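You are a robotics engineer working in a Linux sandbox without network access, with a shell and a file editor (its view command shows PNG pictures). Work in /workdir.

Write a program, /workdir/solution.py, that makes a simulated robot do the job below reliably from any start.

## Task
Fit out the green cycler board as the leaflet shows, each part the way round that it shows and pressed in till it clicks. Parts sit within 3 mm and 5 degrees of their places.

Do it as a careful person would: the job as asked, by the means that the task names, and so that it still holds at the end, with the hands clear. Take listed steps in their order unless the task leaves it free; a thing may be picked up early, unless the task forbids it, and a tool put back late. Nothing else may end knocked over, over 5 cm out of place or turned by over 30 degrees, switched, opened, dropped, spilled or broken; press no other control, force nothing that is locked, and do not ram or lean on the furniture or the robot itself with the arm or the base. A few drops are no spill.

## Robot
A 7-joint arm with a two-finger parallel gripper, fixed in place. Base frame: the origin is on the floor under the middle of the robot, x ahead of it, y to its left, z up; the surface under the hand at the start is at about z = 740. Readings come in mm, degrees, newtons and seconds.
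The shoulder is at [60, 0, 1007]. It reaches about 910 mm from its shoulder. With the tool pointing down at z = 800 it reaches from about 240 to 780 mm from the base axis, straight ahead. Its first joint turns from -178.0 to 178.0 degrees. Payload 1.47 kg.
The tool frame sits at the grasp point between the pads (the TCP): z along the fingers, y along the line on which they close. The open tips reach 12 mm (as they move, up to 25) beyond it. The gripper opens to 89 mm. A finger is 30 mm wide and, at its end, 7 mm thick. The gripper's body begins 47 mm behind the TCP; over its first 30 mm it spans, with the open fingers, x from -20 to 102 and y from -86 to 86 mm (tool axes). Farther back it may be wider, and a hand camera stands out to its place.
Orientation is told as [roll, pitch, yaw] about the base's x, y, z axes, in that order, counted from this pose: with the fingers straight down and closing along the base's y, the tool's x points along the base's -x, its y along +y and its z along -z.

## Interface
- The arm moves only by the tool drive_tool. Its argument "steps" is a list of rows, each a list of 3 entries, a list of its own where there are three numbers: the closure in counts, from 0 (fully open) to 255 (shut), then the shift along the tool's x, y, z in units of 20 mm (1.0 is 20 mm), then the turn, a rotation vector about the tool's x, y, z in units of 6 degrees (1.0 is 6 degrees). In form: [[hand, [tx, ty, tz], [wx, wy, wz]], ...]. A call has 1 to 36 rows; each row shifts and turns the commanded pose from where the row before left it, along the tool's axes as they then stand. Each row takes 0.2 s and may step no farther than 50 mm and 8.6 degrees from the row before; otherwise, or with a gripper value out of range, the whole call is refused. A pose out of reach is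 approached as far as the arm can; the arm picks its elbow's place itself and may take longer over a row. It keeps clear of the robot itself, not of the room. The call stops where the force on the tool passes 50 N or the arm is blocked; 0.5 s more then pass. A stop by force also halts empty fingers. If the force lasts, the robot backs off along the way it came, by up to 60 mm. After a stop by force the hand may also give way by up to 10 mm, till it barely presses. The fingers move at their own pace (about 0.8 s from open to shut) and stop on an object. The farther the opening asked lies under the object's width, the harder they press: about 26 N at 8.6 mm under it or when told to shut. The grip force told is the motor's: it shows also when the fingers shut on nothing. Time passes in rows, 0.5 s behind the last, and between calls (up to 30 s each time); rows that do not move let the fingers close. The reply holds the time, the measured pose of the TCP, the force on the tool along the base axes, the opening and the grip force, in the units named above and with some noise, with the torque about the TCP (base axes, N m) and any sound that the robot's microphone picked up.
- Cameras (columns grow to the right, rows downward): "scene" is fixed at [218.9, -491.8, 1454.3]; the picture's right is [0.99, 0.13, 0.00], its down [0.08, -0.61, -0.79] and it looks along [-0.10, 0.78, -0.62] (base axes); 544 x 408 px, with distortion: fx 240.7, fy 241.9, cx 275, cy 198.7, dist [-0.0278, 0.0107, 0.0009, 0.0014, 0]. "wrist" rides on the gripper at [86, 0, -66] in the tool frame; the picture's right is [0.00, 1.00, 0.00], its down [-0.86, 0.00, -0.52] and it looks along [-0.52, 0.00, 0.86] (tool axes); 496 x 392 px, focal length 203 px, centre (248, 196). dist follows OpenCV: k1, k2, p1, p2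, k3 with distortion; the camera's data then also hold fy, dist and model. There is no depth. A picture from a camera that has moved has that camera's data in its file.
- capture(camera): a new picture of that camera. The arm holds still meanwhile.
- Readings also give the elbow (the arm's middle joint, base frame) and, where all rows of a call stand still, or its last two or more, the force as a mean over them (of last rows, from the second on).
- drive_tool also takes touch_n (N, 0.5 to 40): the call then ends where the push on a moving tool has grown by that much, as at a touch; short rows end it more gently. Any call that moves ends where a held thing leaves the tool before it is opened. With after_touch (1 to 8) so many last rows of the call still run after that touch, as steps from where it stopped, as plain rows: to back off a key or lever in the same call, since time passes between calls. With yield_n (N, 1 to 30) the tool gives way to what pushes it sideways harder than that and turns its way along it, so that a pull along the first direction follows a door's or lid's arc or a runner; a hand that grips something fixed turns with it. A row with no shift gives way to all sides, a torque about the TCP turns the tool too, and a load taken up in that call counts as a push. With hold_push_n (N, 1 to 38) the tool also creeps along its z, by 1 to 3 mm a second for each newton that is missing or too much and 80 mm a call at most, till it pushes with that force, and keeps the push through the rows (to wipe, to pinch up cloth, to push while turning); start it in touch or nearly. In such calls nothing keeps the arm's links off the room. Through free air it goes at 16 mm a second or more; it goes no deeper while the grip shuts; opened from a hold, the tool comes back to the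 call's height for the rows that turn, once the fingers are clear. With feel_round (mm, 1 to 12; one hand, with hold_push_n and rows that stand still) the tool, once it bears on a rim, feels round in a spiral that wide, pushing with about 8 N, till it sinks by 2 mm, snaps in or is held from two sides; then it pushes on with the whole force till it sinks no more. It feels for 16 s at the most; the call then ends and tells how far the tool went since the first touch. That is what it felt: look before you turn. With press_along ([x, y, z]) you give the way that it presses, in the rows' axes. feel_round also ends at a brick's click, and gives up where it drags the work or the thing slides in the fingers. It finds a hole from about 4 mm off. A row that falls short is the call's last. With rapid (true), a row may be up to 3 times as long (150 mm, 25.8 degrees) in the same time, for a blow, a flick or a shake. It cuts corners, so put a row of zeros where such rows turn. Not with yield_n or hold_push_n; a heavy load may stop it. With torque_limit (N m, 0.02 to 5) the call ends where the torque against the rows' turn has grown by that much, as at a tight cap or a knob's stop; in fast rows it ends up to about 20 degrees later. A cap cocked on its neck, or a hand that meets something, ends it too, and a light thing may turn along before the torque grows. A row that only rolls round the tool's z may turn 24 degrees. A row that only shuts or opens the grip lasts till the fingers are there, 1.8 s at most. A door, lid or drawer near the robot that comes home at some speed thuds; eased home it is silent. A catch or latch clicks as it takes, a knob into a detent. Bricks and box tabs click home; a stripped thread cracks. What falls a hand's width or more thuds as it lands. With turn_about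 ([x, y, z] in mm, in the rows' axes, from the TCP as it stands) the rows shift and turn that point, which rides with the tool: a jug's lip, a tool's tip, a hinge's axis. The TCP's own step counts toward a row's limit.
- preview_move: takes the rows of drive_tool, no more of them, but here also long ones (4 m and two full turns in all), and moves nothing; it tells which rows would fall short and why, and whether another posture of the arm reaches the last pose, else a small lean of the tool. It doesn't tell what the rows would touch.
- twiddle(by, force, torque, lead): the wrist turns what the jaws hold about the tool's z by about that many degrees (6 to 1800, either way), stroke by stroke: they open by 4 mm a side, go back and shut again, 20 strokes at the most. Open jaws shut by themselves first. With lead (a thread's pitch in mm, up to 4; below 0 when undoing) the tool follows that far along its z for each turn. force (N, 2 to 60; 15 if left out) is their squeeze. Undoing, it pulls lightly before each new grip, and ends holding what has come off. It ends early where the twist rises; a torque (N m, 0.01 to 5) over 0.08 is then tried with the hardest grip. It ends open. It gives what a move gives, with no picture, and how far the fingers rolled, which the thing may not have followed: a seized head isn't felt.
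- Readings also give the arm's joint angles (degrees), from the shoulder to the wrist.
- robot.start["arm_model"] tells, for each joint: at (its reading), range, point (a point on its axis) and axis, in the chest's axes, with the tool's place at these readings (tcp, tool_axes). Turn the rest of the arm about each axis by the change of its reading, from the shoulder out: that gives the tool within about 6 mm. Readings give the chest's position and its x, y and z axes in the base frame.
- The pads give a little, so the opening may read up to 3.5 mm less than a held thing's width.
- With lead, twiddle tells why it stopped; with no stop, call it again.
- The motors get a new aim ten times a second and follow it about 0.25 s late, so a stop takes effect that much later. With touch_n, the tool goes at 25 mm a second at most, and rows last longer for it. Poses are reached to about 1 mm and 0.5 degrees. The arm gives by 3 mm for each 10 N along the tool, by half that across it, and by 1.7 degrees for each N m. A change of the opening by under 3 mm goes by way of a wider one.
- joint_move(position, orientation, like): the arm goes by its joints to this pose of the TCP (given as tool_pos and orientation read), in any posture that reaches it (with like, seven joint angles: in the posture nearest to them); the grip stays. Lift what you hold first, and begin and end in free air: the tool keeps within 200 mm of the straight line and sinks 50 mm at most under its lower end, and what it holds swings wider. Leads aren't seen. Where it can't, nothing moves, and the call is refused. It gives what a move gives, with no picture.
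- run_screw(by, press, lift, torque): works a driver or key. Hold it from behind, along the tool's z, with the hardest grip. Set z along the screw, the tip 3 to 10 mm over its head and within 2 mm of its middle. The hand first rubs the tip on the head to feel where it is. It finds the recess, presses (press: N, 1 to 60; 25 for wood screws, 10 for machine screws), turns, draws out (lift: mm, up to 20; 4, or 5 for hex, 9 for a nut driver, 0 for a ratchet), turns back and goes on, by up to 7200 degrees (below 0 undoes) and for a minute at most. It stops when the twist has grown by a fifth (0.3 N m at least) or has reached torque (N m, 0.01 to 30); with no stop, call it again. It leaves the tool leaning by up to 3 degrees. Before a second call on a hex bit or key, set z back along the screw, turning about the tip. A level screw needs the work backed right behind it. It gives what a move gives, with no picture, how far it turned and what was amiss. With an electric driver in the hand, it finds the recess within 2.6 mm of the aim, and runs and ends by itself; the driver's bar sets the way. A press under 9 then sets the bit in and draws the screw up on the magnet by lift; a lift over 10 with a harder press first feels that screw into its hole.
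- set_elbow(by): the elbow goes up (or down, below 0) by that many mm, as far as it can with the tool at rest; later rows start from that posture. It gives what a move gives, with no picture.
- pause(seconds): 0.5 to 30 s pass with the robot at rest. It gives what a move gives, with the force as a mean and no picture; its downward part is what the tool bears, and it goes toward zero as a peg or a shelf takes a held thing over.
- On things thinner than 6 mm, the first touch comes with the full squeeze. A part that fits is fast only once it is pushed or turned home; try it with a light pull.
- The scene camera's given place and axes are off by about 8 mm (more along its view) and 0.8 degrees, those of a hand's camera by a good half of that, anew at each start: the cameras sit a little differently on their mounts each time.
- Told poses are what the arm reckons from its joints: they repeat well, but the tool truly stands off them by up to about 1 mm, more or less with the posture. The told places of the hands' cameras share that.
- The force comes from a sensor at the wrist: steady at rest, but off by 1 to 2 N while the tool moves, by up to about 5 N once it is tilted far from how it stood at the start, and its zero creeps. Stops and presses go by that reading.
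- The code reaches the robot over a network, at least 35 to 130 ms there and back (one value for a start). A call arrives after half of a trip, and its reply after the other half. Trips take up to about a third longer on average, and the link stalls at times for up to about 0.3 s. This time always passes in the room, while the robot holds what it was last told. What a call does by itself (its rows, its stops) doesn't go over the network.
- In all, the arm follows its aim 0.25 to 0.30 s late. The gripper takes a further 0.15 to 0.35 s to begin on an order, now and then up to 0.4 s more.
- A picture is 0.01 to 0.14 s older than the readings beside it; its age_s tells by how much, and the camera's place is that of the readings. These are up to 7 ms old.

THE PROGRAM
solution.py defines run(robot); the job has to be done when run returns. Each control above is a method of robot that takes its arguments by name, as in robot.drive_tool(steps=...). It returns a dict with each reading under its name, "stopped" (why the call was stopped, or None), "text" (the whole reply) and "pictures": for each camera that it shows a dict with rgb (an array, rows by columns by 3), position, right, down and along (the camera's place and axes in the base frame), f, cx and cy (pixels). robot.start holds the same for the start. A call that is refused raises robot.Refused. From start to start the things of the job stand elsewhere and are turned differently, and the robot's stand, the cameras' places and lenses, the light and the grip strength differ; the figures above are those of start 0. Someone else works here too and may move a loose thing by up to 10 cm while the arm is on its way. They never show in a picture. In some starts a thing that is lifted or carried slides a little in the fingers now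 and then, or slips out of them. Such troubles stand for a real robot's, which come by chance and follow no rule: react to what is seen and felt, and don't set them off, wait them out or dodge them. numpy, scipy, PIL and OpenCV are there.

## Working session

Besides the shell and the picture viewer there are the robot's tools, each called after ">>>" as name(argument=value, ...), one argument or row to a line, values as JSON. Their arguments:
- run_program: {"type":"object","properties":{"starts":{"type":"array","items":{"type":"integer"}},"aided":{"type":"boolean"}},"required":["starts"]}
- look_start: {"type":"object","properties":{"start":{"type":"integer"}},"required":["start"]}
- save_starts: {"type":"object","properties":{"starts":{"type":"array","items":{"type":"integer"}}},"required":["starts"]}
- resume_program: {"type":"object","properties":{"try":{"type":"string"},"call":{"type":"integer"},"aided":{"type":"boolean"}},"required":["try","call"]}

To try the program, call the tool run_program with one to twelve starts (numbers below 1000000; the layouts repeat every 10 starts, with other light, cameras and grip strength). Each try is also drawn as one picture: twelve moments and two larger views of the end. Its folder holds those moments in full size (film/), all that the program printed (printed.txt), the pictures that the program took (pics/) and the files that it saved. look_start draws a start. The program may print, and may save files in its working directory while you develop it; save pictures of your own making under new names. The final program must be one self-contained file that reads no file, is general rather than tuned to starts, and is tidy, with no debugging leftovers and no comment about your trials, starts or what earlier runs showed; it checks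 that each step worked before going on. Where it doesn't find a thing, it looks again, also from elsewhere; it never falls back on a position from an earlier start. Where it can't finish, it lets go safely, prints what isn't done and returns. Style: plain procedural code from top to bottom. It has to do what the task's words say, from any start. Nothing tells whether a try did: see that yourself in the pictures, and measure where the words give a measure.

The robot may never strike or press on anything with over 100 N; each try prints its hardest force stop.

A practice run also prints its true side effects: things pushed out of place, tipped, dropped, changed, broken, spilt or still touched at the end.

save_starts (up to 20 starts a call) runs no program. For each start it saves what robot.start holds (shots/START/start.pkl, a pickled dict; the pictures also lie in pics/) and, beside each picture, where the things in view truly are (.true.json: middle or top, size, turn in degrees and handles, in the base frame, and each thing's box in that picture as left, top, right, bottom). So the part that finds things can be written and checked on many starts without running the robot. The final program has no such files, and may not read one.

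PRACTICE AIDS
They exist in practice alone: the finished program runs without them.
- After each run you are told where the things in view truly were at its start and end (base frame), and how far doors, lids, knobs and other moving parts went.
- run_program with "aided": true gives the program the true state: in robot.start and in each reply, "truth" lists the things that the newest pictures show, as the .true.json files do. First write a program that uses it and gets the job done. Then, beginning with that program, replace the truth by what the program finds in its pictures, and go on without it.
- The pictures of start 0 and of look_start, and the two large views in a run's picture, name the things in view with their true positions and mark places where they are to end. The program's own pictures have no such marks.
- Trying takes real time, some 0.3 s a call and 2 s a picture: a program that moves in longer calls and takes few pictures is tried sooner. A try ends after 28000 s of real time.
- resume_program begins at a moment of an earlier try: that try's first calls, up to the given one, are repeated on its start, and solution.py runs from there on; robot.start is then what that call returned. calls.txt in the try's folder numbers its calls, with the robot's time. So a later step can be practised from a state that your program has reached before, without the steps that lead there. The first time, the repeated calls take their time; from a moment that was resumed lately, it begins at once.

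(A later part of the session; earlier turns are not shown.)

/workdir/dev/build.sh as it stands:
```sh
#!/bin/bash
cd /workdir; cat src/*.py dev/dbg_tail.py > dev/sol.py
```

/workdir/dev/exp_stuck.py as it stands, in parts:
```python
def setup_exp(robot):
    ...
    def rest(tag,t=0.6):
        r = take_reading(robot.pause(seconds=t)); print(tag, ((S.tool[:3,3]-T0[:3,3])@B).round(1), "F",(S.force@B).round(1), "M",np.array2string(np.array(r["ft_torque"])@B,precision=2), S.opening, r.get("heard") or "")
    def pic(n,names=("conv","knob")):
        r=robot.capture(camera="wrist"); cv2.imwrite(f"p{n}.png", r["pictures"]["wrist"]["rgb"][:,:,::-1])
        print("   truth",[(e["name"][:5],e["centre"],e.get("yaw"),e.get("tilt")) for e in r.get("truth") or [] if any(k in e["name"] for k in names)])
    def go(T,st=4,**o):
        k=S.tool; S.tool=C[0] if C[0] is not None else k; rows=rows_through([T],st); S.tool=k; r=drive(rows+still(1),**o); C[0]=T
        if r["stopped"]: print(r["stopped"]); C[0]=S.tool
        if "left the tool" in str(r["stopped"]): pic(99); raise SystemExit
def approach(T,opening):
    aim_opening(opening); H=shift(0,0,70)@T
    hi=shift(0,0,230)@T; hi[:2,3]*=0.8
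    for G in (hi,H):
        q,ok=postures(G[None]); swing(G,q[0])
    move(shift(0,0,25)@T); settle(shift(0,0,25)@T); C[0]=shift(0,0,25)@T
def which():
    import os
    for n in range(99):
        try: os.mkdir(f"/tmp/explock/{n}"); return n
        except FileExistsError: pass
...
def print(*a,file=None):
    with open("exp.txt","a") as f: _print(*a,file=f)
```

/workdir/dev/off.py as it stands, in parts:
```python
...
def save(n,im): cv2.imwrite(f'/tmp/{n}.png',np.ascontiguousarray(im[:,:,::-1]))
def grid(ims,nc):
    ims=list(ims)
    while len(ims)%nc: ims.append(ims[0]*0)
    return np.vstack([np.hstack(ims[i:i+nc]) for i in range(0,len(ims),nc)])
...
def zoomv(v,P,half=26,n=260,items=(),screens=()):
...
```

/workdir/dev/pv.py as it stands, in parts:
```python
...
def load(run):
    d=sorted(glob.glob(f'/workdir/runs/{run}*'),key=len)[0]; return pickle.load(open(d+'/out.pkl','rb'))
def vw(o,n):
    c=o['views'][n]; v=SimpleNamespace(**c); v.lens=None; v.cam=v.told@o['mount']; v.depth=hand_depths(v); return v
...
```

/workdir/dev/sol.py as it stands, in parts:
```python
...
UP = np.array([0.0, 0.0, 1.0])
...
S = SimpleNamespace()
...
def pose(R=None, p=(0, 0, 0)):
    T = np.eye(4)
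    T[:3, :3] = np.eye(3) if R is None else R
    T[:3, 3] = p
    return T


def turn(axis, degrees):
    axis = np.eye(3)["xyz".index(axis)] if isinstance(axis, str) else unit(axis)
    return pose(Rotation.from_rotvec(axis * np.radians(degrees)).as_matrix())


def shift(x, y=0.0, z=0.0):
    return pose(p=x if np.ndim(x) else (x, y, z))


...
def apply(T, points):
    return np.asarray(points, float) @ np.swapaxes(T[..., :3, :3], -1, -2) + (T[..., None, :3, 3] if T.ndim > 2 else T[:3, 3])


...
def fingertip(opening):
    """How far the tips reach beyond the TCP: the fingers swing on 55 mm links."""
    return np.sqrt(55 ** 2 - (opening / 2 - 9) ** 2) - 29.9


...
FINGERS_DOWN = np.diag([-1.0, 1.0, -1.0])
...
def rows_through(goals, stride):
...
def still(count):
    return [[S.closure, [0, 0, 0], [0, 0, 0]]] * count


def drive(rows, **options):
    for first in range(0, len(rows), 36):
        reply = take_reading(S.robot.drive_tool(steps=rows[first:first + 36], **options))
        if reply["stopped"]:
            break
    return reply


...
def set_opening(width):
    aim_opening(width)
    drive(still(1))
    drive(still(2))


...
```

```bash
cd /workdir; cat > /tmp/v.py <<'E'
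import sys; sys.path.insert(0,'/workdir/dev')
from pv import *
o=load('037_start11')
ims=[]
for n,P in ((21,(781,95,760)),(22,(774,96,760)),(24,(774,96,760)),(25,(774,96,760))):
    v=vw(o,n); ims.append(zoomv(v,np.array(P,float),75,480,()))
save('a',grid(ims,2))
E
OMP_NUM_THREADS=1 python /tmp/v.py; ls shots/1 shots/1/pics; python - <<'E'
import json
for f in ('/workdir/shots/1/pics/000_scene.true.json',):
    try:
        d=json.load(open(f))
        for e in (d if isinstance(d,list) else d.get('things',d)): print({k:v for k,v in e.items() if k!='box'})
    except Exception as ex: print(ex)
E
```

```text
shots/1:
pics
start.pkl

shots/1/pics:
000_scene.json
000_scene.png
000_scene.true.json
000_wrist.json
000_wrist.png
000_wrist.true.json
{'name': 'blue relay', 'centre': [334.0, 633.0, 758.0], 'size': [27.0, 27.0, 36.0], 'yaw': 33.0, 'tilt': 0, 'foot_top_z': [740.0, 776.0]}
{'name': 'red fuse', 'centre': [397.0, 209.0, 744.0], 'size': [29.0, 9.0, 32.0], 'yaw': -90.0, 'tilt': 90, 'foot_top_z': [740.0, 749.0]}
{'name': 'terminal block', 'centre': [775.0, 19.0, 753.0], 'size': [22.0, 17.0, 26.0], 'yaw': -172.0, 'tilt': 0, 'foot_top_z': [740.0, 766.0]}
{'name': 'grey relay', 'centre': [145.0, 472.0, 758.0], 'size': [27.0, 27.0, 36.0], 'yaw': -175.0, 'tilt': 0, 'foot_top_z': [740.0, 776.0]}
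{'name': 'yellow fuse', 'centre': [377.0, 254.0, 748.0], 'size': [29.0, 9.0, 32.0], 'yaw': -26.0, 'tilt': 99, 'foot_top_z': [740.0, 755.0]}
{'name': 'terminal block', 'centre': [369.0, 157.0, 753.0], 'size': [22.0, 17.0, 26.0], 'yaw': -145.0, 'tilt': 0, 'foot_top_z': [740.0, 766.0]}
{'name': 'grey relay', 'centre': [325.0, 197.0, 758.0], 'size': [27.0, 27.0, 36.0], 'yaw': 172.0, 'tilt': 0, 'foot_top_z': [740.0, 776.0]}
{'name': 'blue fuse', 'centre': [377.0, 395.0, 748.0], 'size': [29.0, 9.0, 32.0], 'yaw': -168.0, 'tilt': 98, 'foot_top_z': [740.0, 756.0]}
{'name': 'terminal block', 'centre': [431.0, 139.0, 753.0], 'size': [22.0, 17.0, 26.0], 'yaw': -72.0, 'tilt': 0, 'foot_top_z': [740.0, 766.0]}
{'name': 'blue relay', 'centre': [279.0, 271.0, 758.0], 'size': [27.0, 27.0, 36.0], 'yaw': 164.0, 'tilt': 0, 'foot_top_z': [740.0, 776.0]}
{'name': 'green fuse', 'centre': [384.0, 544.0, 744.0], 'size': [29.0, 9.0, 32.0], 'yaw': -112.0, 'tilt': 90, 'foot_top_z': [740.0, 749.0]}
{'name': 'terminal block', 'centre': [493.0, 94.0, 753.0], 'size': [22.0, 17.0, 26.0], 'yaw': -147.0, 'tilt': 0, 'foot_top_z': [740.0, 766.0]}
{'name': 'converter module', 'centre': [781.0, 95.0, 760.0], 'size': [58.0, 36.0, 20.0], 'yaw': -131.0, 'tilt': 0, 'foot_top_z': [750.0, 770.0]}
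{'name': 'display module', 'centre': [508.0, 16.0, 750.0], 'size': [56.0, 26.0, 21.0], 'yaw': -59.0, 'tilt': 0, 'foot_top_z': [740.0, 761.0]}
{'name': 'red knob', 'centre': [698.0, -6.0, 765.0], 'size': [20.0, 20.0, 17.0], 'yaw': -10.0, 'tilt': 0, 'foot_top_z': [757.0, 774.0]}
{'name': 'white knob', 'centre': [665.0, -25.0, 765.0], 'size': [20.0, 20.0, 17.0], 'yaw': -27.0, 'tilt': 0, 'foot_top_z': [757.0, 774.0]}
```

View /tmp/a.png

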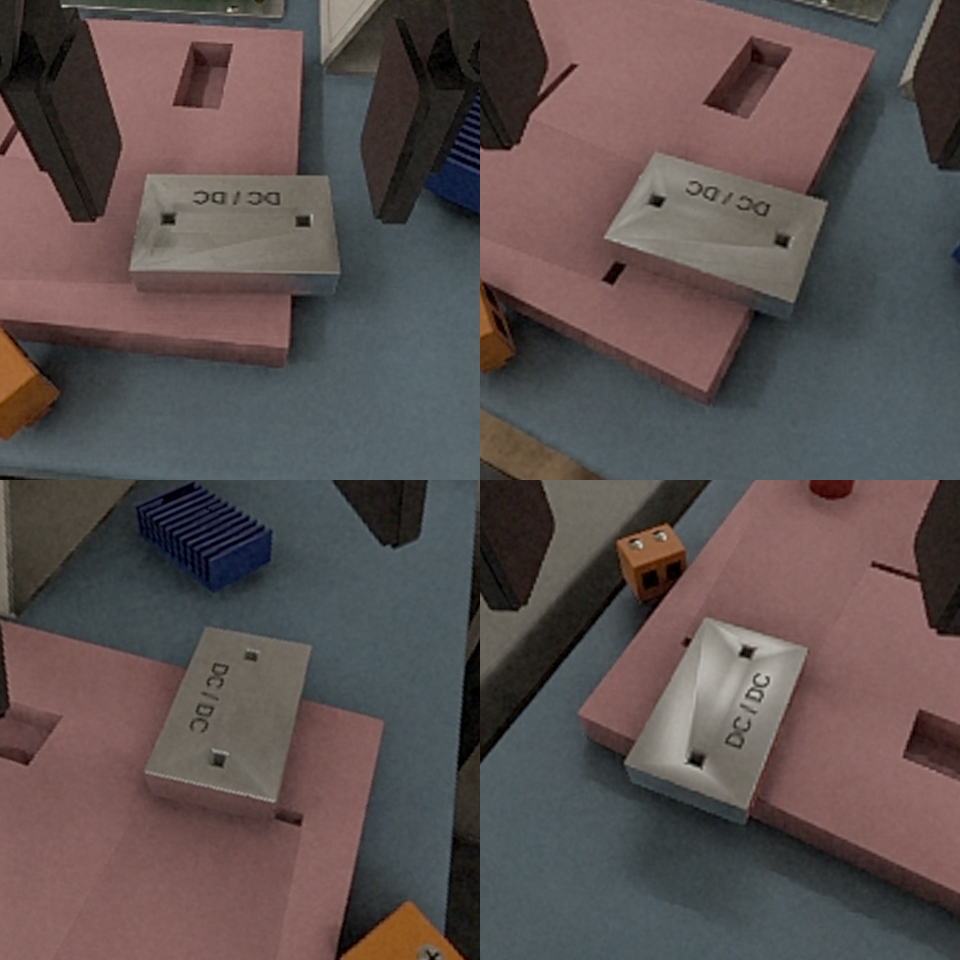

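```bash
cd /workdir; for d in runs/029_start*; do head -1 $d/exp.txt; done; for d in runs/029_start*; do if head -1 $d/exp.txt | grep -qE "EXP (0|5)"; then cat $d/exp.txt | sed 's/conve//; s/red k//; s/white//' | cut -c1-170; fi; done; cat dev/ex.sh; grep -n "def fingertip" -A6 src/*.py; grep -n "CONVERTER" src/d_parts.py | head
```

```text
EXP 4
EXP 3
EXP 0
EXP 2
EXP 1
EXP 0
open [-0.2  0.1  0.3] F [ 0.4 -0.4  0.3] M [0.04 0.05 0.  ] 46.0 
shut [-0.3  0.4  1. ] F [-2.1 -5.3  8.8] M [-0.06  0.06  0.17] 36.0 
   truth [('', [781.0, 95.0, 760.0], -131.0, 0), ('', [693.0, -7.0, 766.0], -11.0, 0), ('', [662.0, -22.0, 766.0], -29.0, 0)]
wait [-0.2  0.   1.2] F [2.5 1.3 0.8] M [0.19 0.26 0.29] 36.0 
   truth [('', [780.0, 95.0, 760.0], -131.0, 0), ('', [693.0, -6.0, 766.0], -15.0, 0), ('', [657.0, -19.0, 766.0], -31.0, 0)]
wait [-0.  -0.3  1.5] F [0.4 1.3 2.2] M [-1.24 -0.08 -0.06] 36.0 
   truth [('', [779.0, 93.0, 760.0], -131.0, 0), ('', [692.0, -7.0, 765.0], -14.0, 0), ('', [653.0, -17.0, 765.0], -32.0, 0)]
wait [0.2 0.  0.7] F [1.5 1.5 0.5] M [-0.29  0.53 -0.42] 35.6 
   truth [('', [780.0, 94.0, 760.0], -131.0, 0), ('', [693.0, -6.0, 765.0], -10.0, 0), ('', [650.0, -14.0, 765.0], -34.0, 0)]
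wait [ 0.2 -0.4  1.1] F [2.7 1.3 0.1] M [ 0.05 -0.25 -0.14] 36.0 
   truth [('', [780.0, 94.0, 760.0], -131.0, 0), ('', [693.0, -5.0, 765.0], -9.0, 0), ('', [645.0, -10.0, 765.0], -37.0, 0)]
wait [-0.2  0.2  1.6] F [ 0.1 -4.3  6.2] M [ 0.16 -0.07  0.22] 36.0 
   truth [('', [781.0, 95.0, 760.0], -131.0, 0), ('', [693.0, -3.0, 766.0], -1.0, 0), ('', [644.0, -6.0, 765.0], -39.0, 0)]
open [-0.  -0.2  1.4] F [ 0.1 -0.1  0.2] M [ 0.01  0.01 -0.01] 45.6 
   truth [('', [779.0, 95.0, 760.0], -131.0, 0), ('', [692.0, -2.0, 765.0], 1.0, 0), ('', [641.0, -5.0, 765.0], -40.0, 0)]
open [-0.  -0.2  1.4] F [ 0.1 -0.1  0.5] M [0.01 0.01 0.  ] 45.6 
   truth [('', [779.0, 95.0, 760.0], -131.0, 0), ('', [692.0, -2.0, 765.0], 1.0, 0), ('', [641.0, -5.0, 765.0], -40.0, 0)]
open [-0.  -0.2  1.4] F [ 0.1  0.  -0.4] M [-0.    0.01 -0.01] 45.6 
   truth [('', [779.0, 95.0, 760.0], -131.0, 0), ('', [692.0, -2.0, 765.0], 1.0, 0), ('', [641.0, -5.0, 765.0], -40.0, 0)]
#!/bin/bash
for d in /workdir/runs/$1*; do echo "## $d"; sed "s/\.0\b//g; s/\[ */[/g; s/  */ /g" $d/exp.txt | paste -sd'\n' | sed ':a;N;$!ba;s/\n truth/ truth/g' | cut -c1-200; done
src/c_hand.py:5:def fingertip(opening):
src/c_hand.py-6-    """How far the tips reach beyond the TCP: the fingers swing on 55 mm links."""
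src/c_hand.py-7-    return np.sqrt(55 ** 2 - (opening / 2 - 9) ** 2) - 29.9
src/c_hand.py-8-
src/c_hand.py-9-
src/c_hand.py-10-def finger_outlines(opening):
src/c_hand.py-11-    """Half width and outline (y and z in the tool's frame) of a finger's plate, its rib, and its two links."""
66:CONVERTER = part_model("converter", converter(), (0,))
71:KINDS = [BLUE_RELAY, TERMINAL, HEAT_SINK, KNOBS[0], *FUSES, DISPLAY, GREY_RELAY, CONVERTER, KNOBS[1]]
77:         + [(CONVERTER, (105, 47, 24.8)), (HEAT_SINK, (105, 47, 37.9)), (DISPLAY, (105, -6, 25))]
```

```bash
cd /workdir; for d in runs/028* runs/030_start1 runs/031*; do echo "## $d"; [ -f $d/exp.txt ] && cat $d/exp.txt | sed "s/conve//; s/red k//; s/white//; s/\.0\b//g; s/  */ /g" | cut -c1-150 | head -24; done; sed -n 1,66p src/d_parts.py | grep -n "def converter" -A8
```

```text
## runs/028_start1
## runs/030_start1
L5 False
open [-0.3 0.4 0.2] F [-0. 0.1 -0.3] M [-0.01 -0.01 0. ] 68 
 truth [('', [781, 95, 760], -131, 0)]
shut [ 1.4 -0.4 -0.5] F [ 0.2 -0.8 -1.2] M [-0.83 0.2 -0.51] 58 
 truth [('', [782, 94, 761], -131, 2)]
hang [-0.2 1.1 10.2] F [-0.4 -1.6 2.2] M [0.08 0.19 0.25] 58 
 truth [('', [787, 91, 762], -131, 6)]
hang [-0.2 0.4 10.6] F [-1.1 -0.9 2.3] M [ 0.03 -0.01 0.33] 58 
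 truth [('', [801, 78, 763], -132, 6)]
hang [-0. 0.3 10.1] F [-0.4 -1.3 0.8] M [0.04 0.03 0.32] 58 
 truth [('', [801, 78, 762], -132, 6)]
hang [-0. 0.2 10.2] F [-0.5 -1.9 1. ] M [0.05 0.01 0.32] 58 
 truth [('', [802, 76, 762], -133, 5)]
hang [-0.3 0.2 9.9] F [-0.5 -1.6 0.4] M [ 0.03 -0.03 0.33] 58 
 truth [('', [802, 76, 762], -134, 5)]
 129 #-1 > stopped in row 4: the held thing left the tool None [-2.1 -2.5 -0.3] 9.2
stopped in row 4: the held thing left the tool; the commanded pose is now the measured one
 truth [('', [824, 89, 760], -134, 0), ('', [723, 7, 765], -18, 0), ('', [688, -11, 765], -26, 0)]
## runs/031_start1
over noise 0.02 F [ 0.2 -0.2 -0.3] z 0.2 0 23
 18 #-1 > stopped in row 1: F passed its limit at 50 N (the readings are from af None [0.4 0.2 0.8] 0
('press top', 1) noise 0.04 F [ 0. -0. -0.1] z 0.3 0 22.7
 26 #-1 > stopped in row 1: F passed its limit at 50 N (the readings are from af None [ 0. -0.4 -0.2] 0
20:def converter():
21-    return ([box(0, 0, 57.8, 35.8, 0, 13, "steel"), box(0, -17.9, 52, 0, 1.5, 11, "red"), box(0, -8.7, 27, 5.5, 13, 13, "dark print")]
22-            + [box(x, 0, 4.3, 4.3, 13, 13, "black") for x in (-20, 20)] + [box(x, y, 2, 2, -7, 0, "brass") for x, y in ((-22, 0), (22, 8), (22, -8))])
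23-
24-
25-def heat_sink():
26-    return ([box(0, 0, 56, 34, 0, 16, "navy")] + [box(x, 0, 3.6, 3.6, -7, 0, "navy") for x in (-20, 20)]
27-            + [box(4.95 * (k + 0.5), 0, 1.6, 6, 16, 16, "navy") for k in range(-5, 5)]
28-            + [box(4.95 * (k + 0.5), 0, 1.6, 32, 16, 16, "light print") for k in range(-5, 5)])
```

```bash
cd /workdir; dev/build.sh; cat > /tmp/exp.py <<'E'
def run(robot):
    try: run2(robot)
    except SystemExit: pass
def now(robot):
    r=robot.capture(camera="wrist"); e=[e for e in r.get("truth") or [] if "conv" in e["name"]]
    return shift(e[0]["centre"][0],e[0]["centre"][1],757)@turn("z",e[0]["yaw"]) if e else None
def wide(P,x,z,a,w): 
    return max([P@shift(x,0,z)@pose(FINGERS_DOWN)@turn("y",s*a)@shift(0,0,-fingertip(w)) for s in (1,-1)],key=lambda T:T[:2,2]@T[:2,3])
def test(robot,tag):
    C[0]=S.tool; set_opening(50); go(shift(0,0,40)@S.tool,10); P=now(robot); pic(tag)
    T=wide(P,0,4,10,36); go(shift(0,0,40)@T,10); go(T); set_opening(0); rest("shut"); go(shift(0,0,12)@T); rest("lift"); rest("lift",2); pic(tag+1)
    go(T); set_opening(50); go(shift(0,0,40)@T,10); pic(tag+2)
def run2(robot):
    global T0
    setup_exp(robot); n=which(); print("EXP",n)
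    P=shift(781,95,757)@turn("z",-131); c=P[:3,3]; ex,ey=P[:3,0],P[:3,1]
    if n==0:
        T0=wide(P,-38,4,22,46); approach(T0,46); go(T0); rest("open"); pic(1)
        for d in range(4,22,3): go(shift(d*ey)@T0,0.1); rest(("push",d))
        pic(2)
    if n==1:
        T0=max([P@shift(0,0,3)@turn("z",s)@pose(FINGERS_DOWN)@turn("y",a)@shift(0,0,-fingertip(80)) for a in (10,-10) for s in (90,-90)],key=lambda T:T[:2,2]@T[:2,3]-0.1*T[:2,0]@T[:2,3])
        T0=shift(7*ex)@T0; approach(T0,80); go(T0); rest("open"); pic(1)
        for d in range(3,24,3): go(shift(d*ex)@T0,0.1); rest(("push",d))
        pic(2)
    if n in (2,3):
        T0=wide(P,0,4,10,36); approach(T0,46); go(T0); rest("open"); pic(1)
        set_opening(0 if n==2 else 38); rest("shut"); piv=apply(P,(22,-8,0))
        for a in (-4,-8,-12,-16) if n==2 else (-6,-10,-14,-18,-22):
            go(shift(piv)@turn("z",a)@shift(-piv)@T0); rest(("twist",a),1); rest(("twist",a),2); pic(2)
    if n==4:
        T0=max([P@shift(-26,0,13)@turn("z",s)@pose(FINGERS_DOWN)@turn("y",a)@shift(0,0,-fingertip(0)) for a in (0,) for s in (90,-90)],key=lambda T:-T[:2,0]@T[:2,3])
        tip=apply(P,(-26,0,13)); T0=shift(tip)@turn(ey,18*np.sign(np.cross(ey,-UP)@(-ex)))@shift(-tip)@T0
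        approach(T0,0); go(shift(0,0,5)@T0); rest("over"); pic(1); go(shift(0,0,-2)@T0,1,touch_n=3); rest("touch")
        for k in range(8):
            r=drive(still(36),hold_push_n=30,press_along=(-UP@S.tool[:3,:3]).tolist()); rest(("press",k,str(r["stopped"])[:30]))
            if k%4==3: pic(2)
    test(robot,10)
E
rm -rf /tmp/explock; mkdir /tmp/explock; cat dev/sol.py dev/exp_stuck.py /tmp/exp.py > solution.py; python -c "import ast;ast.parse(open('solution.py').read())"
```

```text
(no output)
```

>>> run_program(
  starts=[1,11,21,31,41],
  aided=true,
)

```text
start 1: the program ran to its end; ended at 93 s after 43 calls; force stops 0; side effects: none; picture: runs/038_start1/film.png
truly, at the start (base frame, mm): blue relay middle [334.0, 633.0, 758.0], turned 33.0 degrees; red fuse middle [397.0, 209.0, 744.0], turned -90.0 degrees; terminal block middle [775.0, 19.0, 753.0], turned -172.0 degrees; grey relay middle [145.0, 472.0, 758.0], turned -175.0 degrees; yellow fuse middle [377.0, 254.0, 748.0], turned -26.0 degrees; terminal block middle [369.0, 157.0, 753.0], turned -145.0 degrees; grey relay middle [325.0, 197.0, 758.0], turned 172.0 degrees; blue fuse middle [377.0, 395.0, 748.0], turned -168.0 degrees; terminal block middle [431.0, 139.0, 753.0], turned -72.0 degrees; blue relay middle [279.0, 271.0, 758.0], turned 164.0 degrees; green fuse middle [384.0, 544.0, 744.0], turned -112.0 degrees; terminal block middle [493.0, 94.0, 753.0], turned -147.0 degrees; converter module middle [781.0, 95.0, 760.0], turned -131.0 degrees; display module middle [508.0, 16.0, 750.0], turned -59.0 degrees; red knob middle [698.0, -6.0, 765.0], turned -10.0 degrees; white knob middle [665.0, -25.0, 765.0], turned -27.0 degrees
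truly, at the end (base frame, mm): blue relay middle [334.0, 633.0, 758.0], turned 33.0 degrees; red fuse middle [397.0, 209.0, 744.0], turned -90.0 degrees; terminal block middle [780.0, 13.0, 753.0], turned -145.0 degrees; grey relay middle [145.0, 472.0, 758.0], turned -175.0 degrees; yellow fuse middle [377.0, 254.0, 748.0], turned -26.0 degrees; terminal block middle [369.0, 157.0, 753.0], turned -145.0 degrees; grey relay middle [325.0, 197.0, 758.0], turned 172.0 degrees; blue fuse middle [377.0, 395.0, 748.0], turned -168.0 degrees; terminal block middle [431.0, 139.0, 753.0], turned -72.0 degrees; blue relay middle [279.0, 271.0, 758.0], turned 164.0 degrees; green fuse middle [384.0, 544.0, 744.0], turned -112.0 degrees; terminal block middle [493.0, 94.0, 753.0], turned -147.0 degrees; converter module middle [784.0, 79.0, 763.0], turned -133.0 degrees; display module middle [508.0, 16.0, 750.0], turned -59.0 degrees; red knob middle [673.0, -38.0, 765.0], turned -48.0 degrees; white knob middle [642.0, -43.0, 765.0], turned -31.0 degrees

start 11: the program ran to its end; ended at 69 s after 52 calls; force stops 0; side effects: none; picture: runs/038_start11/film.png
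truly, at the start (base frame, mm): blue relay middle [334.0, 633.0, 758.0], turned 33.0 degrees; red fuse middle [397.0, 209.0, 744.0], turned -90.0 degrees; terminal block middle [775.0, 19.0, 753.0], turned -172.0 degrees; grey relay middle [145.0, 472.0, 758.0], turned -175.0 degrees; yellow fuse middle [377.0, 254.0, 748.0], turned -26.0 degrees; terminal block middle [369.0, 157.0, 753.0], turned -145.0 degrees; grey relay middle [325.0, 197.0, 758.0], turned 172.0 degrees; blue fuse middle [377.0, 395.0, 748.0], turned -168.0 degrees; terminal block middle [431.0, 139.0, 753.0], turned -72.0 degrees; blue relay middle [279.0, 271.0, 758.0], turned 164.0 degrees; green fuse middle [384.0, 544.0, 744.0], turned -112.0 degrees; terminal block middle [493.0, 94.0, 753.0], turned -147.0 degrees; converter module middle [781.0, 95.0, 760.0], turned -131.0 degrees; display module middle [508.0, 16.0, 750.0], turned -59.0 degrees; red knob middle [698.0, -6.0, 765.0], turned -10.0 degrees; white knob middle [665.0, -25.0, 765.0], turned -27.0 degrees
truly, at the end (base frame, mm): blue relay middle [334.0, 633.0, 758.0], turned 33.0 degrees; red fuse middle [397.0, 209.0, 744.0], turned -90.0 degrees; terminal block middle [776.0, 17.0, 753.0], turned -161.0 degrees; grey relay middle [145.0, 472.0, 758.0], turned -175.0 degrees; yellow fuse middle [377.0, 254.0, 748.0], turned -26.0 degrees; terminal block middle [369.0, 157.0, 753.0], turned -145.0 degrees; grey relay middle [325.0, 197.0, 758.0], turned 172.0 degrees; blue fuse middle [377.0, 395.0, 748.0], turned -168.0 degrees; terminal block middle [431.0, 139.0, 753.0], turned -72.0 degrees; blue relay middle [279.0, 271.0, 758.0], turned 164.0 degrees; green fuse middle [384.0, 544.0, 744.0], turned -112.0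 degrees; terminal block middle [493.0, 94.0, 753.0], turned -147.0 degrees; converter module middle [760.0, 71.0, 760.0], turned -143.0 degrees; display module middle [501.0, 11.0, 749.0], turned -57.0 degrees; red knob middle [634.0, -23.0, 765.0], turned -49.0 degrees; white knob middle [614.0, -29.0, 765.0], turned -28.0 degrees

start 21: the program ran to its end; ended at 66 s after 46 calls; force stops 0; side effects: none; picture: runs/038_start21/film.png
truly, at the start (base frame, mm): blue relay middle [334.0, 633.0, 758.0], turned 33.0 degrees; red fuse middle [397.0, 209.0, 744.0], turned -90.0 degrees; terminal block middle [775.0, 19.0, 753.0], turned -172.0 degrees; grey relay middle [145.0, 472.0, 758.0], turned -175.0 degrees; yellow fuse middle [377.0, 254.0, 748.0], turned -26.0 degrees; terminal block middle [369.0, 157.0, 753.0], turned -145.0 degrees; grey relay middle [325.0, 197.0, 758.0], turned 172.0 degrees; blue fuse middle [377.0, 395.0, 748.0], turned -168.0 degrees; terminal block middle [431.0, 139.0, 753.0], turned -72.0 degrees; blue relay middle [279.0, 271.0, 758.0], turned 164.0 degrees; green fuse middle [384.0, 544.0, 744.0], turned -112.0 degrees; terminal block middle [493.0, 94.0, 753.0], turned -147.0 degrees; converter module middle [781.0, 95.0, 760.0], turned -131.0 degrees; display module middle [508.0, 16.0, 750.0], turned -59.0 degrees; red knob middle [698.0, -6.0, 765.0], turned -10.0 degrees; white knob middle [665.0, -25.0, 765.0], turned -27.0 degrees
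truly, at the end (base frame, mm): red fuse middle [397.0, 209.0, 744.0], turned -90.0 degrees; terminal block middle [775.0, 19.0, 753.0], turned -172.0 degrees; grey relay middle [145.0, 472.0, 758.0], turned -175.0 degrees; yellow fuse middle [377.0, 254.0, 748.0], turned -26.0 degrees; terminal block middle [369.0, 157.0, 753.0], turned -145.0 degrees; grey relay middle [325.0, 197.0, 758.0], turned 172.0 degrees; blue fuse middle [377.0, 395.0, 748.0], turned -168.0 degrees; terminal block middle [431.0, 139.0, 753.0], turned -72.0 degrees; blue relay middle [279.0, 271.0, 758.0], turned 164.0 degrees; terminal block middle [493.0, 94.0, 753.0], turned -147.0 degrees; converter module middle [782.0, 91.0, 760.0], turned -143.0 degrees; display module middle [508.0, 16.0, 750.0], turned -59.0 degrees; red knob middle [676.0, 6.0, 765.0], turned -32.0 degrees; white knob middle [633.0, 0.0, 765.0], turned -40.0 degrees; heat sink middle [809.0, 202.0, 751.0], turned 104.0 degrees; module holder middle [672.0, 74.0, 752.0], turned -58.0 degrees

start 31: the program ran to its end; ended at 109 s after 46 calls; force stops 2, the hardest at 50 N; side effects: none; picture: runs/038_start31/film.png
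truly, at the start (base frame, mm): blue relay middle [334.0, 633.0, 758.0], turned 33.0 degrees; red fuse middle [397.0, 209.0, 744.0], turned -90.0 degrees; terminal block middle [775.0, 19.0, 753.0], turned -172.0 degrees; grey relay middle [145.0, 472.0, 758.0], turned -175.0 degrees; yellow fuse middle [377.0, 254.0, 748.0], turned -26.0 degrees; terminal block middle [369.0, 157.0, 753.0], turned -145.0 degrees; grey relay middle [325.0, 197.0, 758.0], turned 172.0 degrees; blue fuse middle [377.0, 395.0, 748.0], turned -168.0 degrees; terminal block middle [431.0, 139.0, 753.0], turned -72.0 degrees; blue relay middle [279.0, 271.0, 758.0], turned 164.0 degrees; green fuse middle [384.0, 544.0, 744.0], turned -112.0 degrees; terminal block middle [493.0, 94.0, 753.0], turned -147.0 degrees; converter module middle [781.0, 95.0, 760.0], turned -131.0 degrees; display module middle [508.0, 16.0, 750.0], turned -59.0 degrees; red knob middle [698.0, -6.0, 765.0], turned -10.0 degrees; white knob middle [665.0, -25.0, 765.0], turned -27.0 degrees
truly, at the end (base frame, mm): red fuse middle [397.0, 209.0, 744.0], turned -90.0 degrees; terminal block middle [780.0, 14.0, 753.0], turned -153.0 degrees; grey relay middle [145.0, 472.0, 758.0], turned -175.0 degrees; yellow fuse middle [377.0, 254.0, 748.0], turned -26.0 degrees; terminal block middle [369.0, 157.0, 753.0], turned -145.0 degrees; grey relay middle [325.0, 197.0, 758.0], turned 172.0 degrees; blue fuse middle [377.0, 395.0, 748.0], turned -168.0 degrees; terminal block middle [431.0, 139.0, 753.0], turned -72.0 degrees; blue relay middle [279.0, 271.0, 758.0], turned 164.0 degrees; terminal block middle [493.0, 94.0, 753.0], turned -147.0 degrees; converter module middle [805.0, 103.0, 764.0], turned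 -130.0 degrees; display module middle [508.0, 16.0, 750.0], turned -59.0 degrees; red knob middle [686.0, -24.0, 765.0], turned 29.0 degrees; white knob middle [660.0, -34.0, 765.0], turned -33.0 degrees; heat sink middle [809.0, 202.0, 751.0], turned 104.0 degrees; module holder middle [701.0, 64.0, 752.0], turned -46.0 degrees

start 41: the program ran to its end; ended at 97 s after 41 calls; force stops 0; side effects: cycler brick is still touched; picture: runs/038_start41/film.png
truly, at the start (base frame, mm): blue relay middle [334.0, 633.0, 758.0], turned 33.0 degrees; red fuse middle [397.0, 209.0, 744.0], turned -90.0 degrees; terminal block middle [775.0, 19.0, 753.0], turned -172.0 degrees; grey relay middle [145.0, 472.0, 758.0], turned -175.0 degrees; yellow fuse middle [377.0, 254.0, 748.0], turned -26.0 degrees; terminal block middle [369.0, 157.0, 753.0], turned -145.0 degrees; grey relay middle [325.0, 197.0, 758.0], turned 172.0 degrees; blue fuse middle [377.0, 395.0, 748.0], turned -168.0 degrees; terminal block middle [431.0, 139.0, 753.0], turned -72.0 degrees; blue relay middle [279.0, 271.0, 758.0], turned 164.0 degrees; green fuse middle [384.0, 544.0, 744.0], turned -112.0 degrees; terminal block middle [493.0, 94.0, 753.0], turned -147.0 degrees; converter module middle [781.0, 95.0, 760.0], turned -131.0 degrees; display module middle [508.0, 16.0, 750.0], turned -59.0 degrees; red knob middle [698.0, -6.0, 765.0], turned -10.0 degrees; white knob middle [665.0, -25.0, 765.0], turned -27.0 degrees
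truly, at the end (base frame, mm): blue relay middle [334.0, 633.0, 758.0], turned 33.0 degrees; red fuse middle [397.0, 209.0, 744.0], turned -90.0 degrees; terminal block middle [775.0, 19.0, 753.0], turned -172.0 degrees; grey relay middle [145.0, 472.0, 758.0], turned -175.0 degrees; yellow fuse middle [377.0, 254.0, 748.0], turned -26.0 degrees; terminal block middle [369.0, 157.0, 753.0], turned -145.0 degrees; grey relay middle [325.0, 197.0, 758.0], turned 172.0 degrees; blue fuse middle [377.0, 395.0, 748.0], turned -168.0 degrees; terminal block middle [431.0, 139.0, 753.0], turned -72.0 degrees; blue relay middle [279.0, 271.0, 758.0], turned 164.0 degrees; green fuse middle [384.0, 544.0, 744.0], turned -112.0 degrees; terminal block middle [493.0, 94.0, 753.0], turned -147.0 degrees; converter module middle [762.0, 96.0, 812.0], turned 138.0 degrees; display module middle [497.0, 9.0, 749.0], turned -62.0 degrees; red knob middle [665.0, -27.0, 748.0], turned -42.0 degrees; white knob middle [597.0, 25.0, 768.0], turned 2.0 degrees
```

```bash
cd /workdir; cat > dev/ex.sh <<'E'
#!/bin/bash
for d in /workdir/runs/$1*; do echo "## $d"; sed -E "s/\.0\b//g; s/\[ */[/g; s/  */ /g; s/'(conve|red k|white|modul)', //g; s/[(),']//g" $d/exp.txt | paste -sd'\n' | sed ':a;N;$!ba;s/\n truth/ |/g' | cut -c1-170; done
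E
dev/ex.sh 038
```

```text
## /workdir/runs/038_start1
EXP 0
open [-0.5 0.5 0.3] F [0.1 0. -0.4] M [-0.01 0.02 0. ] 46  | [[781 95 760] -131 0 [698 -6 765] -10 0 [665 -25 765] -27 0]
push 4 [3.6 0.6 0.3] F [0.1 -0.2 -0.4] M [0.03 0.01 0. ] 46 
push 7 [6.6 0.8 0.2] F [0. -0.1 -0.2] M [0.01 0.01 -0.01] 46 
push 10 [9.5 1.4 0.2] F [0.1 -0.1 -0.5] M [0.01 0.01 -0.01] 46 
push 13 [12.4 1.6 0.2] F [-0.1 -0.3 -0.3] M [0.02 -0.01 -0.02] 46 
push 16 [15.8 2. 0.5] F [0.2 -0.2 -0.1] M [0.01 0.04 0. ] 46 
push 19 [19. 1.9 0.5] F [0.2 -0.5 -0.4] M [0.06 0.05 0. ] 46  | [[784 79 763] -133 10 [673 -38 765] -48 0 [642 -43 765] -31 0] | [[784 79 763] -133 10 [673 -38 765] -48 0
shut [15.5 -43.3 2.3] F [-0.1 -0.2 -0.1] M [0.02 0.01 -0.01] 36 
lift [15.4 -43.1 14.1] F [0.1 -0.6 -0.9] M [0.07 0.03 0. ] 36 
lift [15.4 -43.1 14.1] F [0.2 -0.4 -0.8] M [0.04 0.02 -0.01] 36  | [[784 79 775] -133 10 [673 -38 765] -48 0 [642 -43 765] -31 0] | [[784 79 763] -133 10 [673 -38 765] -4
## /workdir/runs/038_start11
EXP 3
open [0.6 0.2 0.3] F [-0.3 0.1 -0.9] M [-0.01 -0.04 0. ] 46  | [[781 95 760] -131 0 [698 -6 765] -10 0 [665 -25 765] -27 0]
shut [0.6 0.2 0.3] F [-0.4 0.1 -0.9] M [0. -0.04 -0.01] 38 
twist -6 [2.2 -0.9 0.1] F [0.2 1.3 -1.3] M [-0.11 -0.08 0. ] 38.4 
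twist -6 [2.3 -1.2 0.4] F [-0.8 -0.1 -0.7] M [0.01 -0.02 0.01] 38  | [[776 86 760] -133 0 [686 -18 765] -29 0 [652 -33 765] -30 0]
twist -10 [3.5 -1.6 0.2] F [-0. 0.7 0.3] M [0.05 -0.05 0.05] 38.8 
twist -10 [3.6 -1.8 -0.3] F [0.6 0.2 -0.3] M [-0.01 0.04 0.01] 38.8  | [[770 78 760] -136 0 [669 -29 765] -56 0 [635 -35 765] -31 0]
twist -14 [4.4 -1.7 0.3] F [-0.1 1.1 0. ] M [-0.08 0.01 0.01] 38.4 
twist -14 [4.4 -2.1 0.3] F [-0.6 0.6 -0.5] M [-0.06 -0.08 -0.01] 38.4  | [[759 69 762] -138 1 [642 -41 765] -56 0 [618 -43 765] -31 0]
twist -18 [5.5 -2.6 0.5] F [-0.3 0.1 0.1] M [-0.3 0.04 0.06] 38.8 
twist -18 [5.1 -2.8 0. ] F [-1.6 1.3 -1.4] M [0.01 0.08 0.01] 38.8  | [[758 69 764] -139 5 [636 -38 765] -53 0 [615 -42 765] -30 0]
twist -22 [6.6 -3.7 -0.1] F [-0.1 0.5 -0.3] M [0.08 -0.24 0.07] 39.5 
twist -22 [6.8 -3.4 0.9] F [1. 1.8 0.3] M [0.2 -0.01 0.01] 39.1  | [[760 70 764] -141 3 [635 -27 766] -49 0 [615 -33 766] -28 0] | [[760 69 764] -142 4 [636 -25 765] -49 
shut [1.8 -32.8 -0.8] F [0.8 0.3 -0.8] M [0.04 -0.11 -0.16] 36.5 
lift [2.6 -33. 10.5] F [-0.2 0.1 -1.4] M [-0.01 -0.03 0. ] 35.9 
lift [2.6 -33. 10.3] F [-0.2 0.2 -1.4] M [-0.03 -0.03 -0.01] 35.9  | [[760 70 776] -142 2 [634 -23 765] -49 0 [614 -29 765] -28 0] | [[760 71 760] -143 0 [634 -23 765] -4
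## /workdir/runs/038_start21
EXP 2
open [-0.2 0.1 0.3] F [0.4 -0.4 0.3] M [0.04 0.05 0. ] 46  | [[781 95 760] -131 0 [698 -6 765] -10 0 [665 -25 765] -27 0]
shut [-0.2 0.3 1.4] F [0.3 0.1 1.4] M [-0.04 -0. 0.31] 36 
twist -4 [1.2 -0.2 1.2] F [1.4 0.1 2.5] M [0.02 0.06 0.63] 36 
twist -4 [1.2 -0.4 1.2] F [1.3 0.4 2.7] M [-0.01 0.07 0.61] 36  | [[781 93 760] -134 0 [689 -4 765] -18 0 [654 -19 765] -32 0]
twist -8 [1.9 -0.7 1.2] F [0.2 0.5 3.3] M [-0.01 0.06 0.6 ] 36 
twist -8 [1.9 -0.7 1.2] F [0.4 -0.1 3.6] M [0.08 0.06 0.58] 36  | [[781 92 760] -137 0 [684 0 765] -22 0 [648 -12 765] -36 0]
twist -12 [3. -1.3 1.1] F [-0.3 0.7 2.8] M [-0.01 -0.01 0.65] 36 
twist -12 [3. -1.4 1.1] F [0.1 0.1 2.9] M [0.06 0.04 0.65] 36  | [[782 91 760] -141 0 [678 6 765] -26 0 [642 -4 765] -39 0]
twist -16 [3.5 -2.4 1. ] F [-1.1 -1.4 3.6] M [0.05 -0.05 1.18] 37.2 
twist -16 [3.5 -2.6 1. ] F [-1.3 -1.8 3.6] M [0.07 -0.06 1.14] 37.2  | [[781 89 760] -143 0 [676 6 765] -27 0 [640 -3 765] -40 0] | [[781 89 760] -142 0 [676 6 765] -27 0
shut [5.4 -4.9 0.5] F [2.6 -1.6 0.9] M [0.01 0.01 0.44] 36 
lift [4.8 -4.5 10.8] F [2.3 -1.3 -4.5] M [0.15 -0.16 0.45] 36 
lift [4.6 -4.5 10.5] F [2.3 1.4 -4.5] M [-0.11 0.21 -0.2 ] 36  | [[782 88 768] -144 2 [675 7 770] -31 2 [633 -1 769] -40 2] | [[782 91 760] -143 0 [676 6 765] -32 0 [633 
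## /workdir/runs/038_start31
EXP 4
over [-0.1 0. 5.7] F [-0.1 -0.2 0.2] M [0.01 -0.01 -0.01] 0  | [[781 95 760] -131 0 [698 -6 765] -10 0 [665 -25 765] -27 0]
 16 #-1 > stopped in row 6: F changed by as much as was asked None [-0.3 -0.4 -0.4] 0
stopped in row 6: the force on the tool changed by as much as was asked; the commanded pose now lies on the rows line as far along as the tool got
touch [-0.3 0.9 1.9] F [-0.1 0.1 0. ] M [-0.01 -0.01 -0.02] 0 
press 0 None [2.2 3.7 -3.4] F [-8.8 -11.2 29.2] M [-0.42 0.14 -0.06] 0 
press 1 None [3.3 5. -3.5] F [-6. -7.6 29.5] M [-0.42 0.08 -0.04] 0 
press 2 None [4.5 6. -3.4] F [-4.5 -4.5 28.2] M [-0.24 0.07 0.02] 0 
press 3 None [6.2 6.3 -3.2] F [-2.1 -7.4 32.3] M [-0.89 -0.01 -0.11] 0  | [[781 85 760] -132 1 [693 -25 765] 12 0 [655 -38 765] -34 0]
press 4 None [8. 7. -3.2] F [1.1 -1.1 29.2] M [-0.24 -0.06 0.01] 0 
press 5 None [8. 7.1 -3.2] F [1.8 -0.4 30. ] M [-0.28 -0.08 0. ] 0 
press 6 None [7.9 7.2 -3.2] F [0.6 -0.4 30.3] M [-0.26 -0.01 0. ] 0 
press 7 None [8. 7.4 -3.2] F [0.6 -0.6 29.8] M [-0.16 -0.07 -0.02] 0  | [[783 84 760] -131 0 [693 -25 765] 13 0 [655 -37 765] -34 0]
 94 #-1 > stopped in row 2: F passed its limit at 50 N the readings are from af None [-0.7 0.6 2.3] 56
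stopped in row 2: the force on the tool passed its limit at 50 N the readings are from after the stop; the commanded pose is now the measured one | [[800 95 760] -131 0 [
shut [16.3 -10.3 -7.6] F [1.8 0.6 0.3] M [-0.09 0.05 0.32] 36 
lift [15.9 -8.6 4.9] F [-0.5 0.1 -0.1] M [-0.03 -0.06 -0.02] 0 
 108 #-1 > F passed its limit at 50 N the readings are from after the stop None [1.2 0.2 2. ] 0
lift [16.4 -10.2 6.7] F [0.7 1. 2. ] M [-0.13 0.12 0.01] 0  | [[805 103 762] -131 4 [687 -24 765] 29 0 [660 -33 765] -33 0]
 109 #-1 > stopped in row 2: the held thing left the tool None [-0.3 0.2 1.9] 0
stopped in row 2: the held thing left the tool; the commanded pose is now the measured one | [[805 104 763] -130 4 [686 -24 765] 29 0 [660 -34 765] -33 0]
## /workdir/runs/038_start41
EXP 1
open [-0.2 0.5 0.6] F [0.2 0.2 0.8] M [-0.02 0.05 0. ] 80  | [[779 96 760] -131 0 [698 -6 765] -10 0 [665 -26 765] -27 0]
push 3 [0.4 -3.2 0.3] F [0. -0.3 0.4] M [0.06 0. 0. ] 80 
push 6 [0.4 -5.5 0.6] F [0.1 0.1 0.3] M [-0.01 0.01 0. ] 80 
push 9 [0.3 -8.3 1. ] F [0. -0.3 0. ] M [0.04 -0.01 0.01] 80 
push 12 [1. -11.6 0.4] F [0.4 0. 0.2] M [-0. 0.07 0. ] 80 
push 15 [0.6 -14.7 0.6] F [0.1 -0.2 0.3] M [0.04 0. 0.02] 80 
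push 18 [0.9 -17.4 0.6] F [0.1 0. 0.8] M [-0.02 0.05 0. ] 80 
push 21 [1.3 -20.8 0.5] F [0.2 -0.1 0.5] M [0.01 0.05 0. ] 80  | [[756 93 764] -131 2 [678 -26 765] -36 0 [641 -41 765] -30 0] | [[753 86 802] -132 5 [671 -30 801] -40 13
shut [-10.8 -23.2 10.2] F [0.2 0.2 -0.3] M [-0.05 0.02 0.01] 58 
lift [-11.1 -23.5 21.6] F [0.1 0. -0.7] M [-0. 0.01 0.01] 58 
lift [-11.1 -23.5 21.6] F [0.4 -0.2 -0.6] M [0.02 0.04 0.01] 58  | [[762 96 784] 138 15 [665 -27 748] -42 0 [597 25 768] 2 89] | [[762 96 812] 138 15 [665 -27 748] -42 0 
```

```bash
cd /workdir
cat > /tmp/exp.py <<'E'
def run(robot):
    try: run2(robot)
    except SystemExit: pass
def now(robot):
    r=robot.capture(camera="wrist"); e=[e for e in r.get("truth") or [] if "conv" in e["name"]][0]
    d=(np.array(e["centre"])-(781,95,760))@B
    return shift(e["centre"][0],e["centre"][1],757)@turn("z",e["yaw"]), "%d,%d z%d y%d t%d"%(*d.round(),e["yaw"]+131,e["tilt"]), e
def wide(P,x,z,a,w): 
    return max([P@shift(x,0,z)@pose(FINGERS_DOWN)@turn("y",s*a)@shift(0,0,-fingertip(w)) for s in (1,-1)],key=lambda T:T[:2,2]@T[:2,3])
def long(P,z,w):
    return max([P@shift(0,0,z)@turn("z",s)@pose(FINGERS_DOWN)@turn("y",a)@shift(0,0,-fingertip(w)) for a in (10,-10) for s in (90,-90)],key=lambda T:T[:2,2]@T[:2,3]-0.1*T[:2,0]@T[:2,3])
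def through(Ts,**o):
    k=S.tool; S.tool=C[0]; rows=[r for r in rows_through(Ts,20) if np.abs(r[1]).max()+np.abs(r[2]).max()>0]; S.tool=k; r=drive(rows,**o); C[0]=Ts[-1]
    if r["stopped"]: print(r["stopped"][:50]); C[0]=S.tool
def run2(robot):
    global T0
    setup_exp(robot); n=which(); print("EXP",n)
    P=shift(781,95,757)@turn("z",-131); w=58 if n==1 else 36
    at=lambda P: long(P,5,w) if n==1 else wide(P,0,2.6 if n==4 else 5,10,w)
    T0=at(P); approach(T0,w+10); go(T0); set_opening(w+2.5); out=[]
    for k in range(10):
        T=at(P); go(T); c=P[:3,3]; tw=lambda a,h=0: shift(c+UP*h)@turn("z",a)@shift(-c)@T
        if n in (0,1): through([tw(a) for a in (7,0,-7,0)*4])
        if n==2: through([shift(d*P[:3,1])@T for d in (3,0,-3,0)*4])
        if n==3: through([tw(-9),tw(-9,1),tw(-9,2),tw(-9,3),tw(-9,4),tw(-9,5),tw(0,5),tw(0),tw(9),tw(9,1),tw(9,2),tw(9,3),tw(9,4),tw(9,5),tw(0,5),tw(0)])
        if n==4:
            go(shift(0,0,-4)@T); through([shift(0,0,-4)@tw(a) for a in (8,0,-8,0)*4]); out.append("F%.0f"%S.force[2])
        P,s,e=now(robot); out.append(s)
        if e["tilt"]>7 or np.linalg.norm(P[:2,3]-(781,95))>45: break
    print(" | ".join(out))
    set_opening(w+14); go(shift(0,0,40)@C[0],10); P,s,e=now(robot)
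    T=long(P,5,w) if n==1 else wide(P,0,5+e["centre"][2]-760,10,36); go(shift(0,0,40)@T,10); go(T); set_opening(0); go(shift(0,0,12)@T); rest("lift"); rest("lift",2); pic(1)
    go(T); set_opening(w+14); go(shift(0,0,40)@T,10)
E
rm -rf /tmp/explock; mkdir /tmp/explock; cat dev/sol.py dev/exp_stuck.py /tmp/exp.py > solution.py; python -c "import ast;ast.parse(open('solution.py').read())"; sed -i 's/cut -c1-170/cut -c1-${2:-170}/' dev/ex.sh
```

```text
(no output)
```

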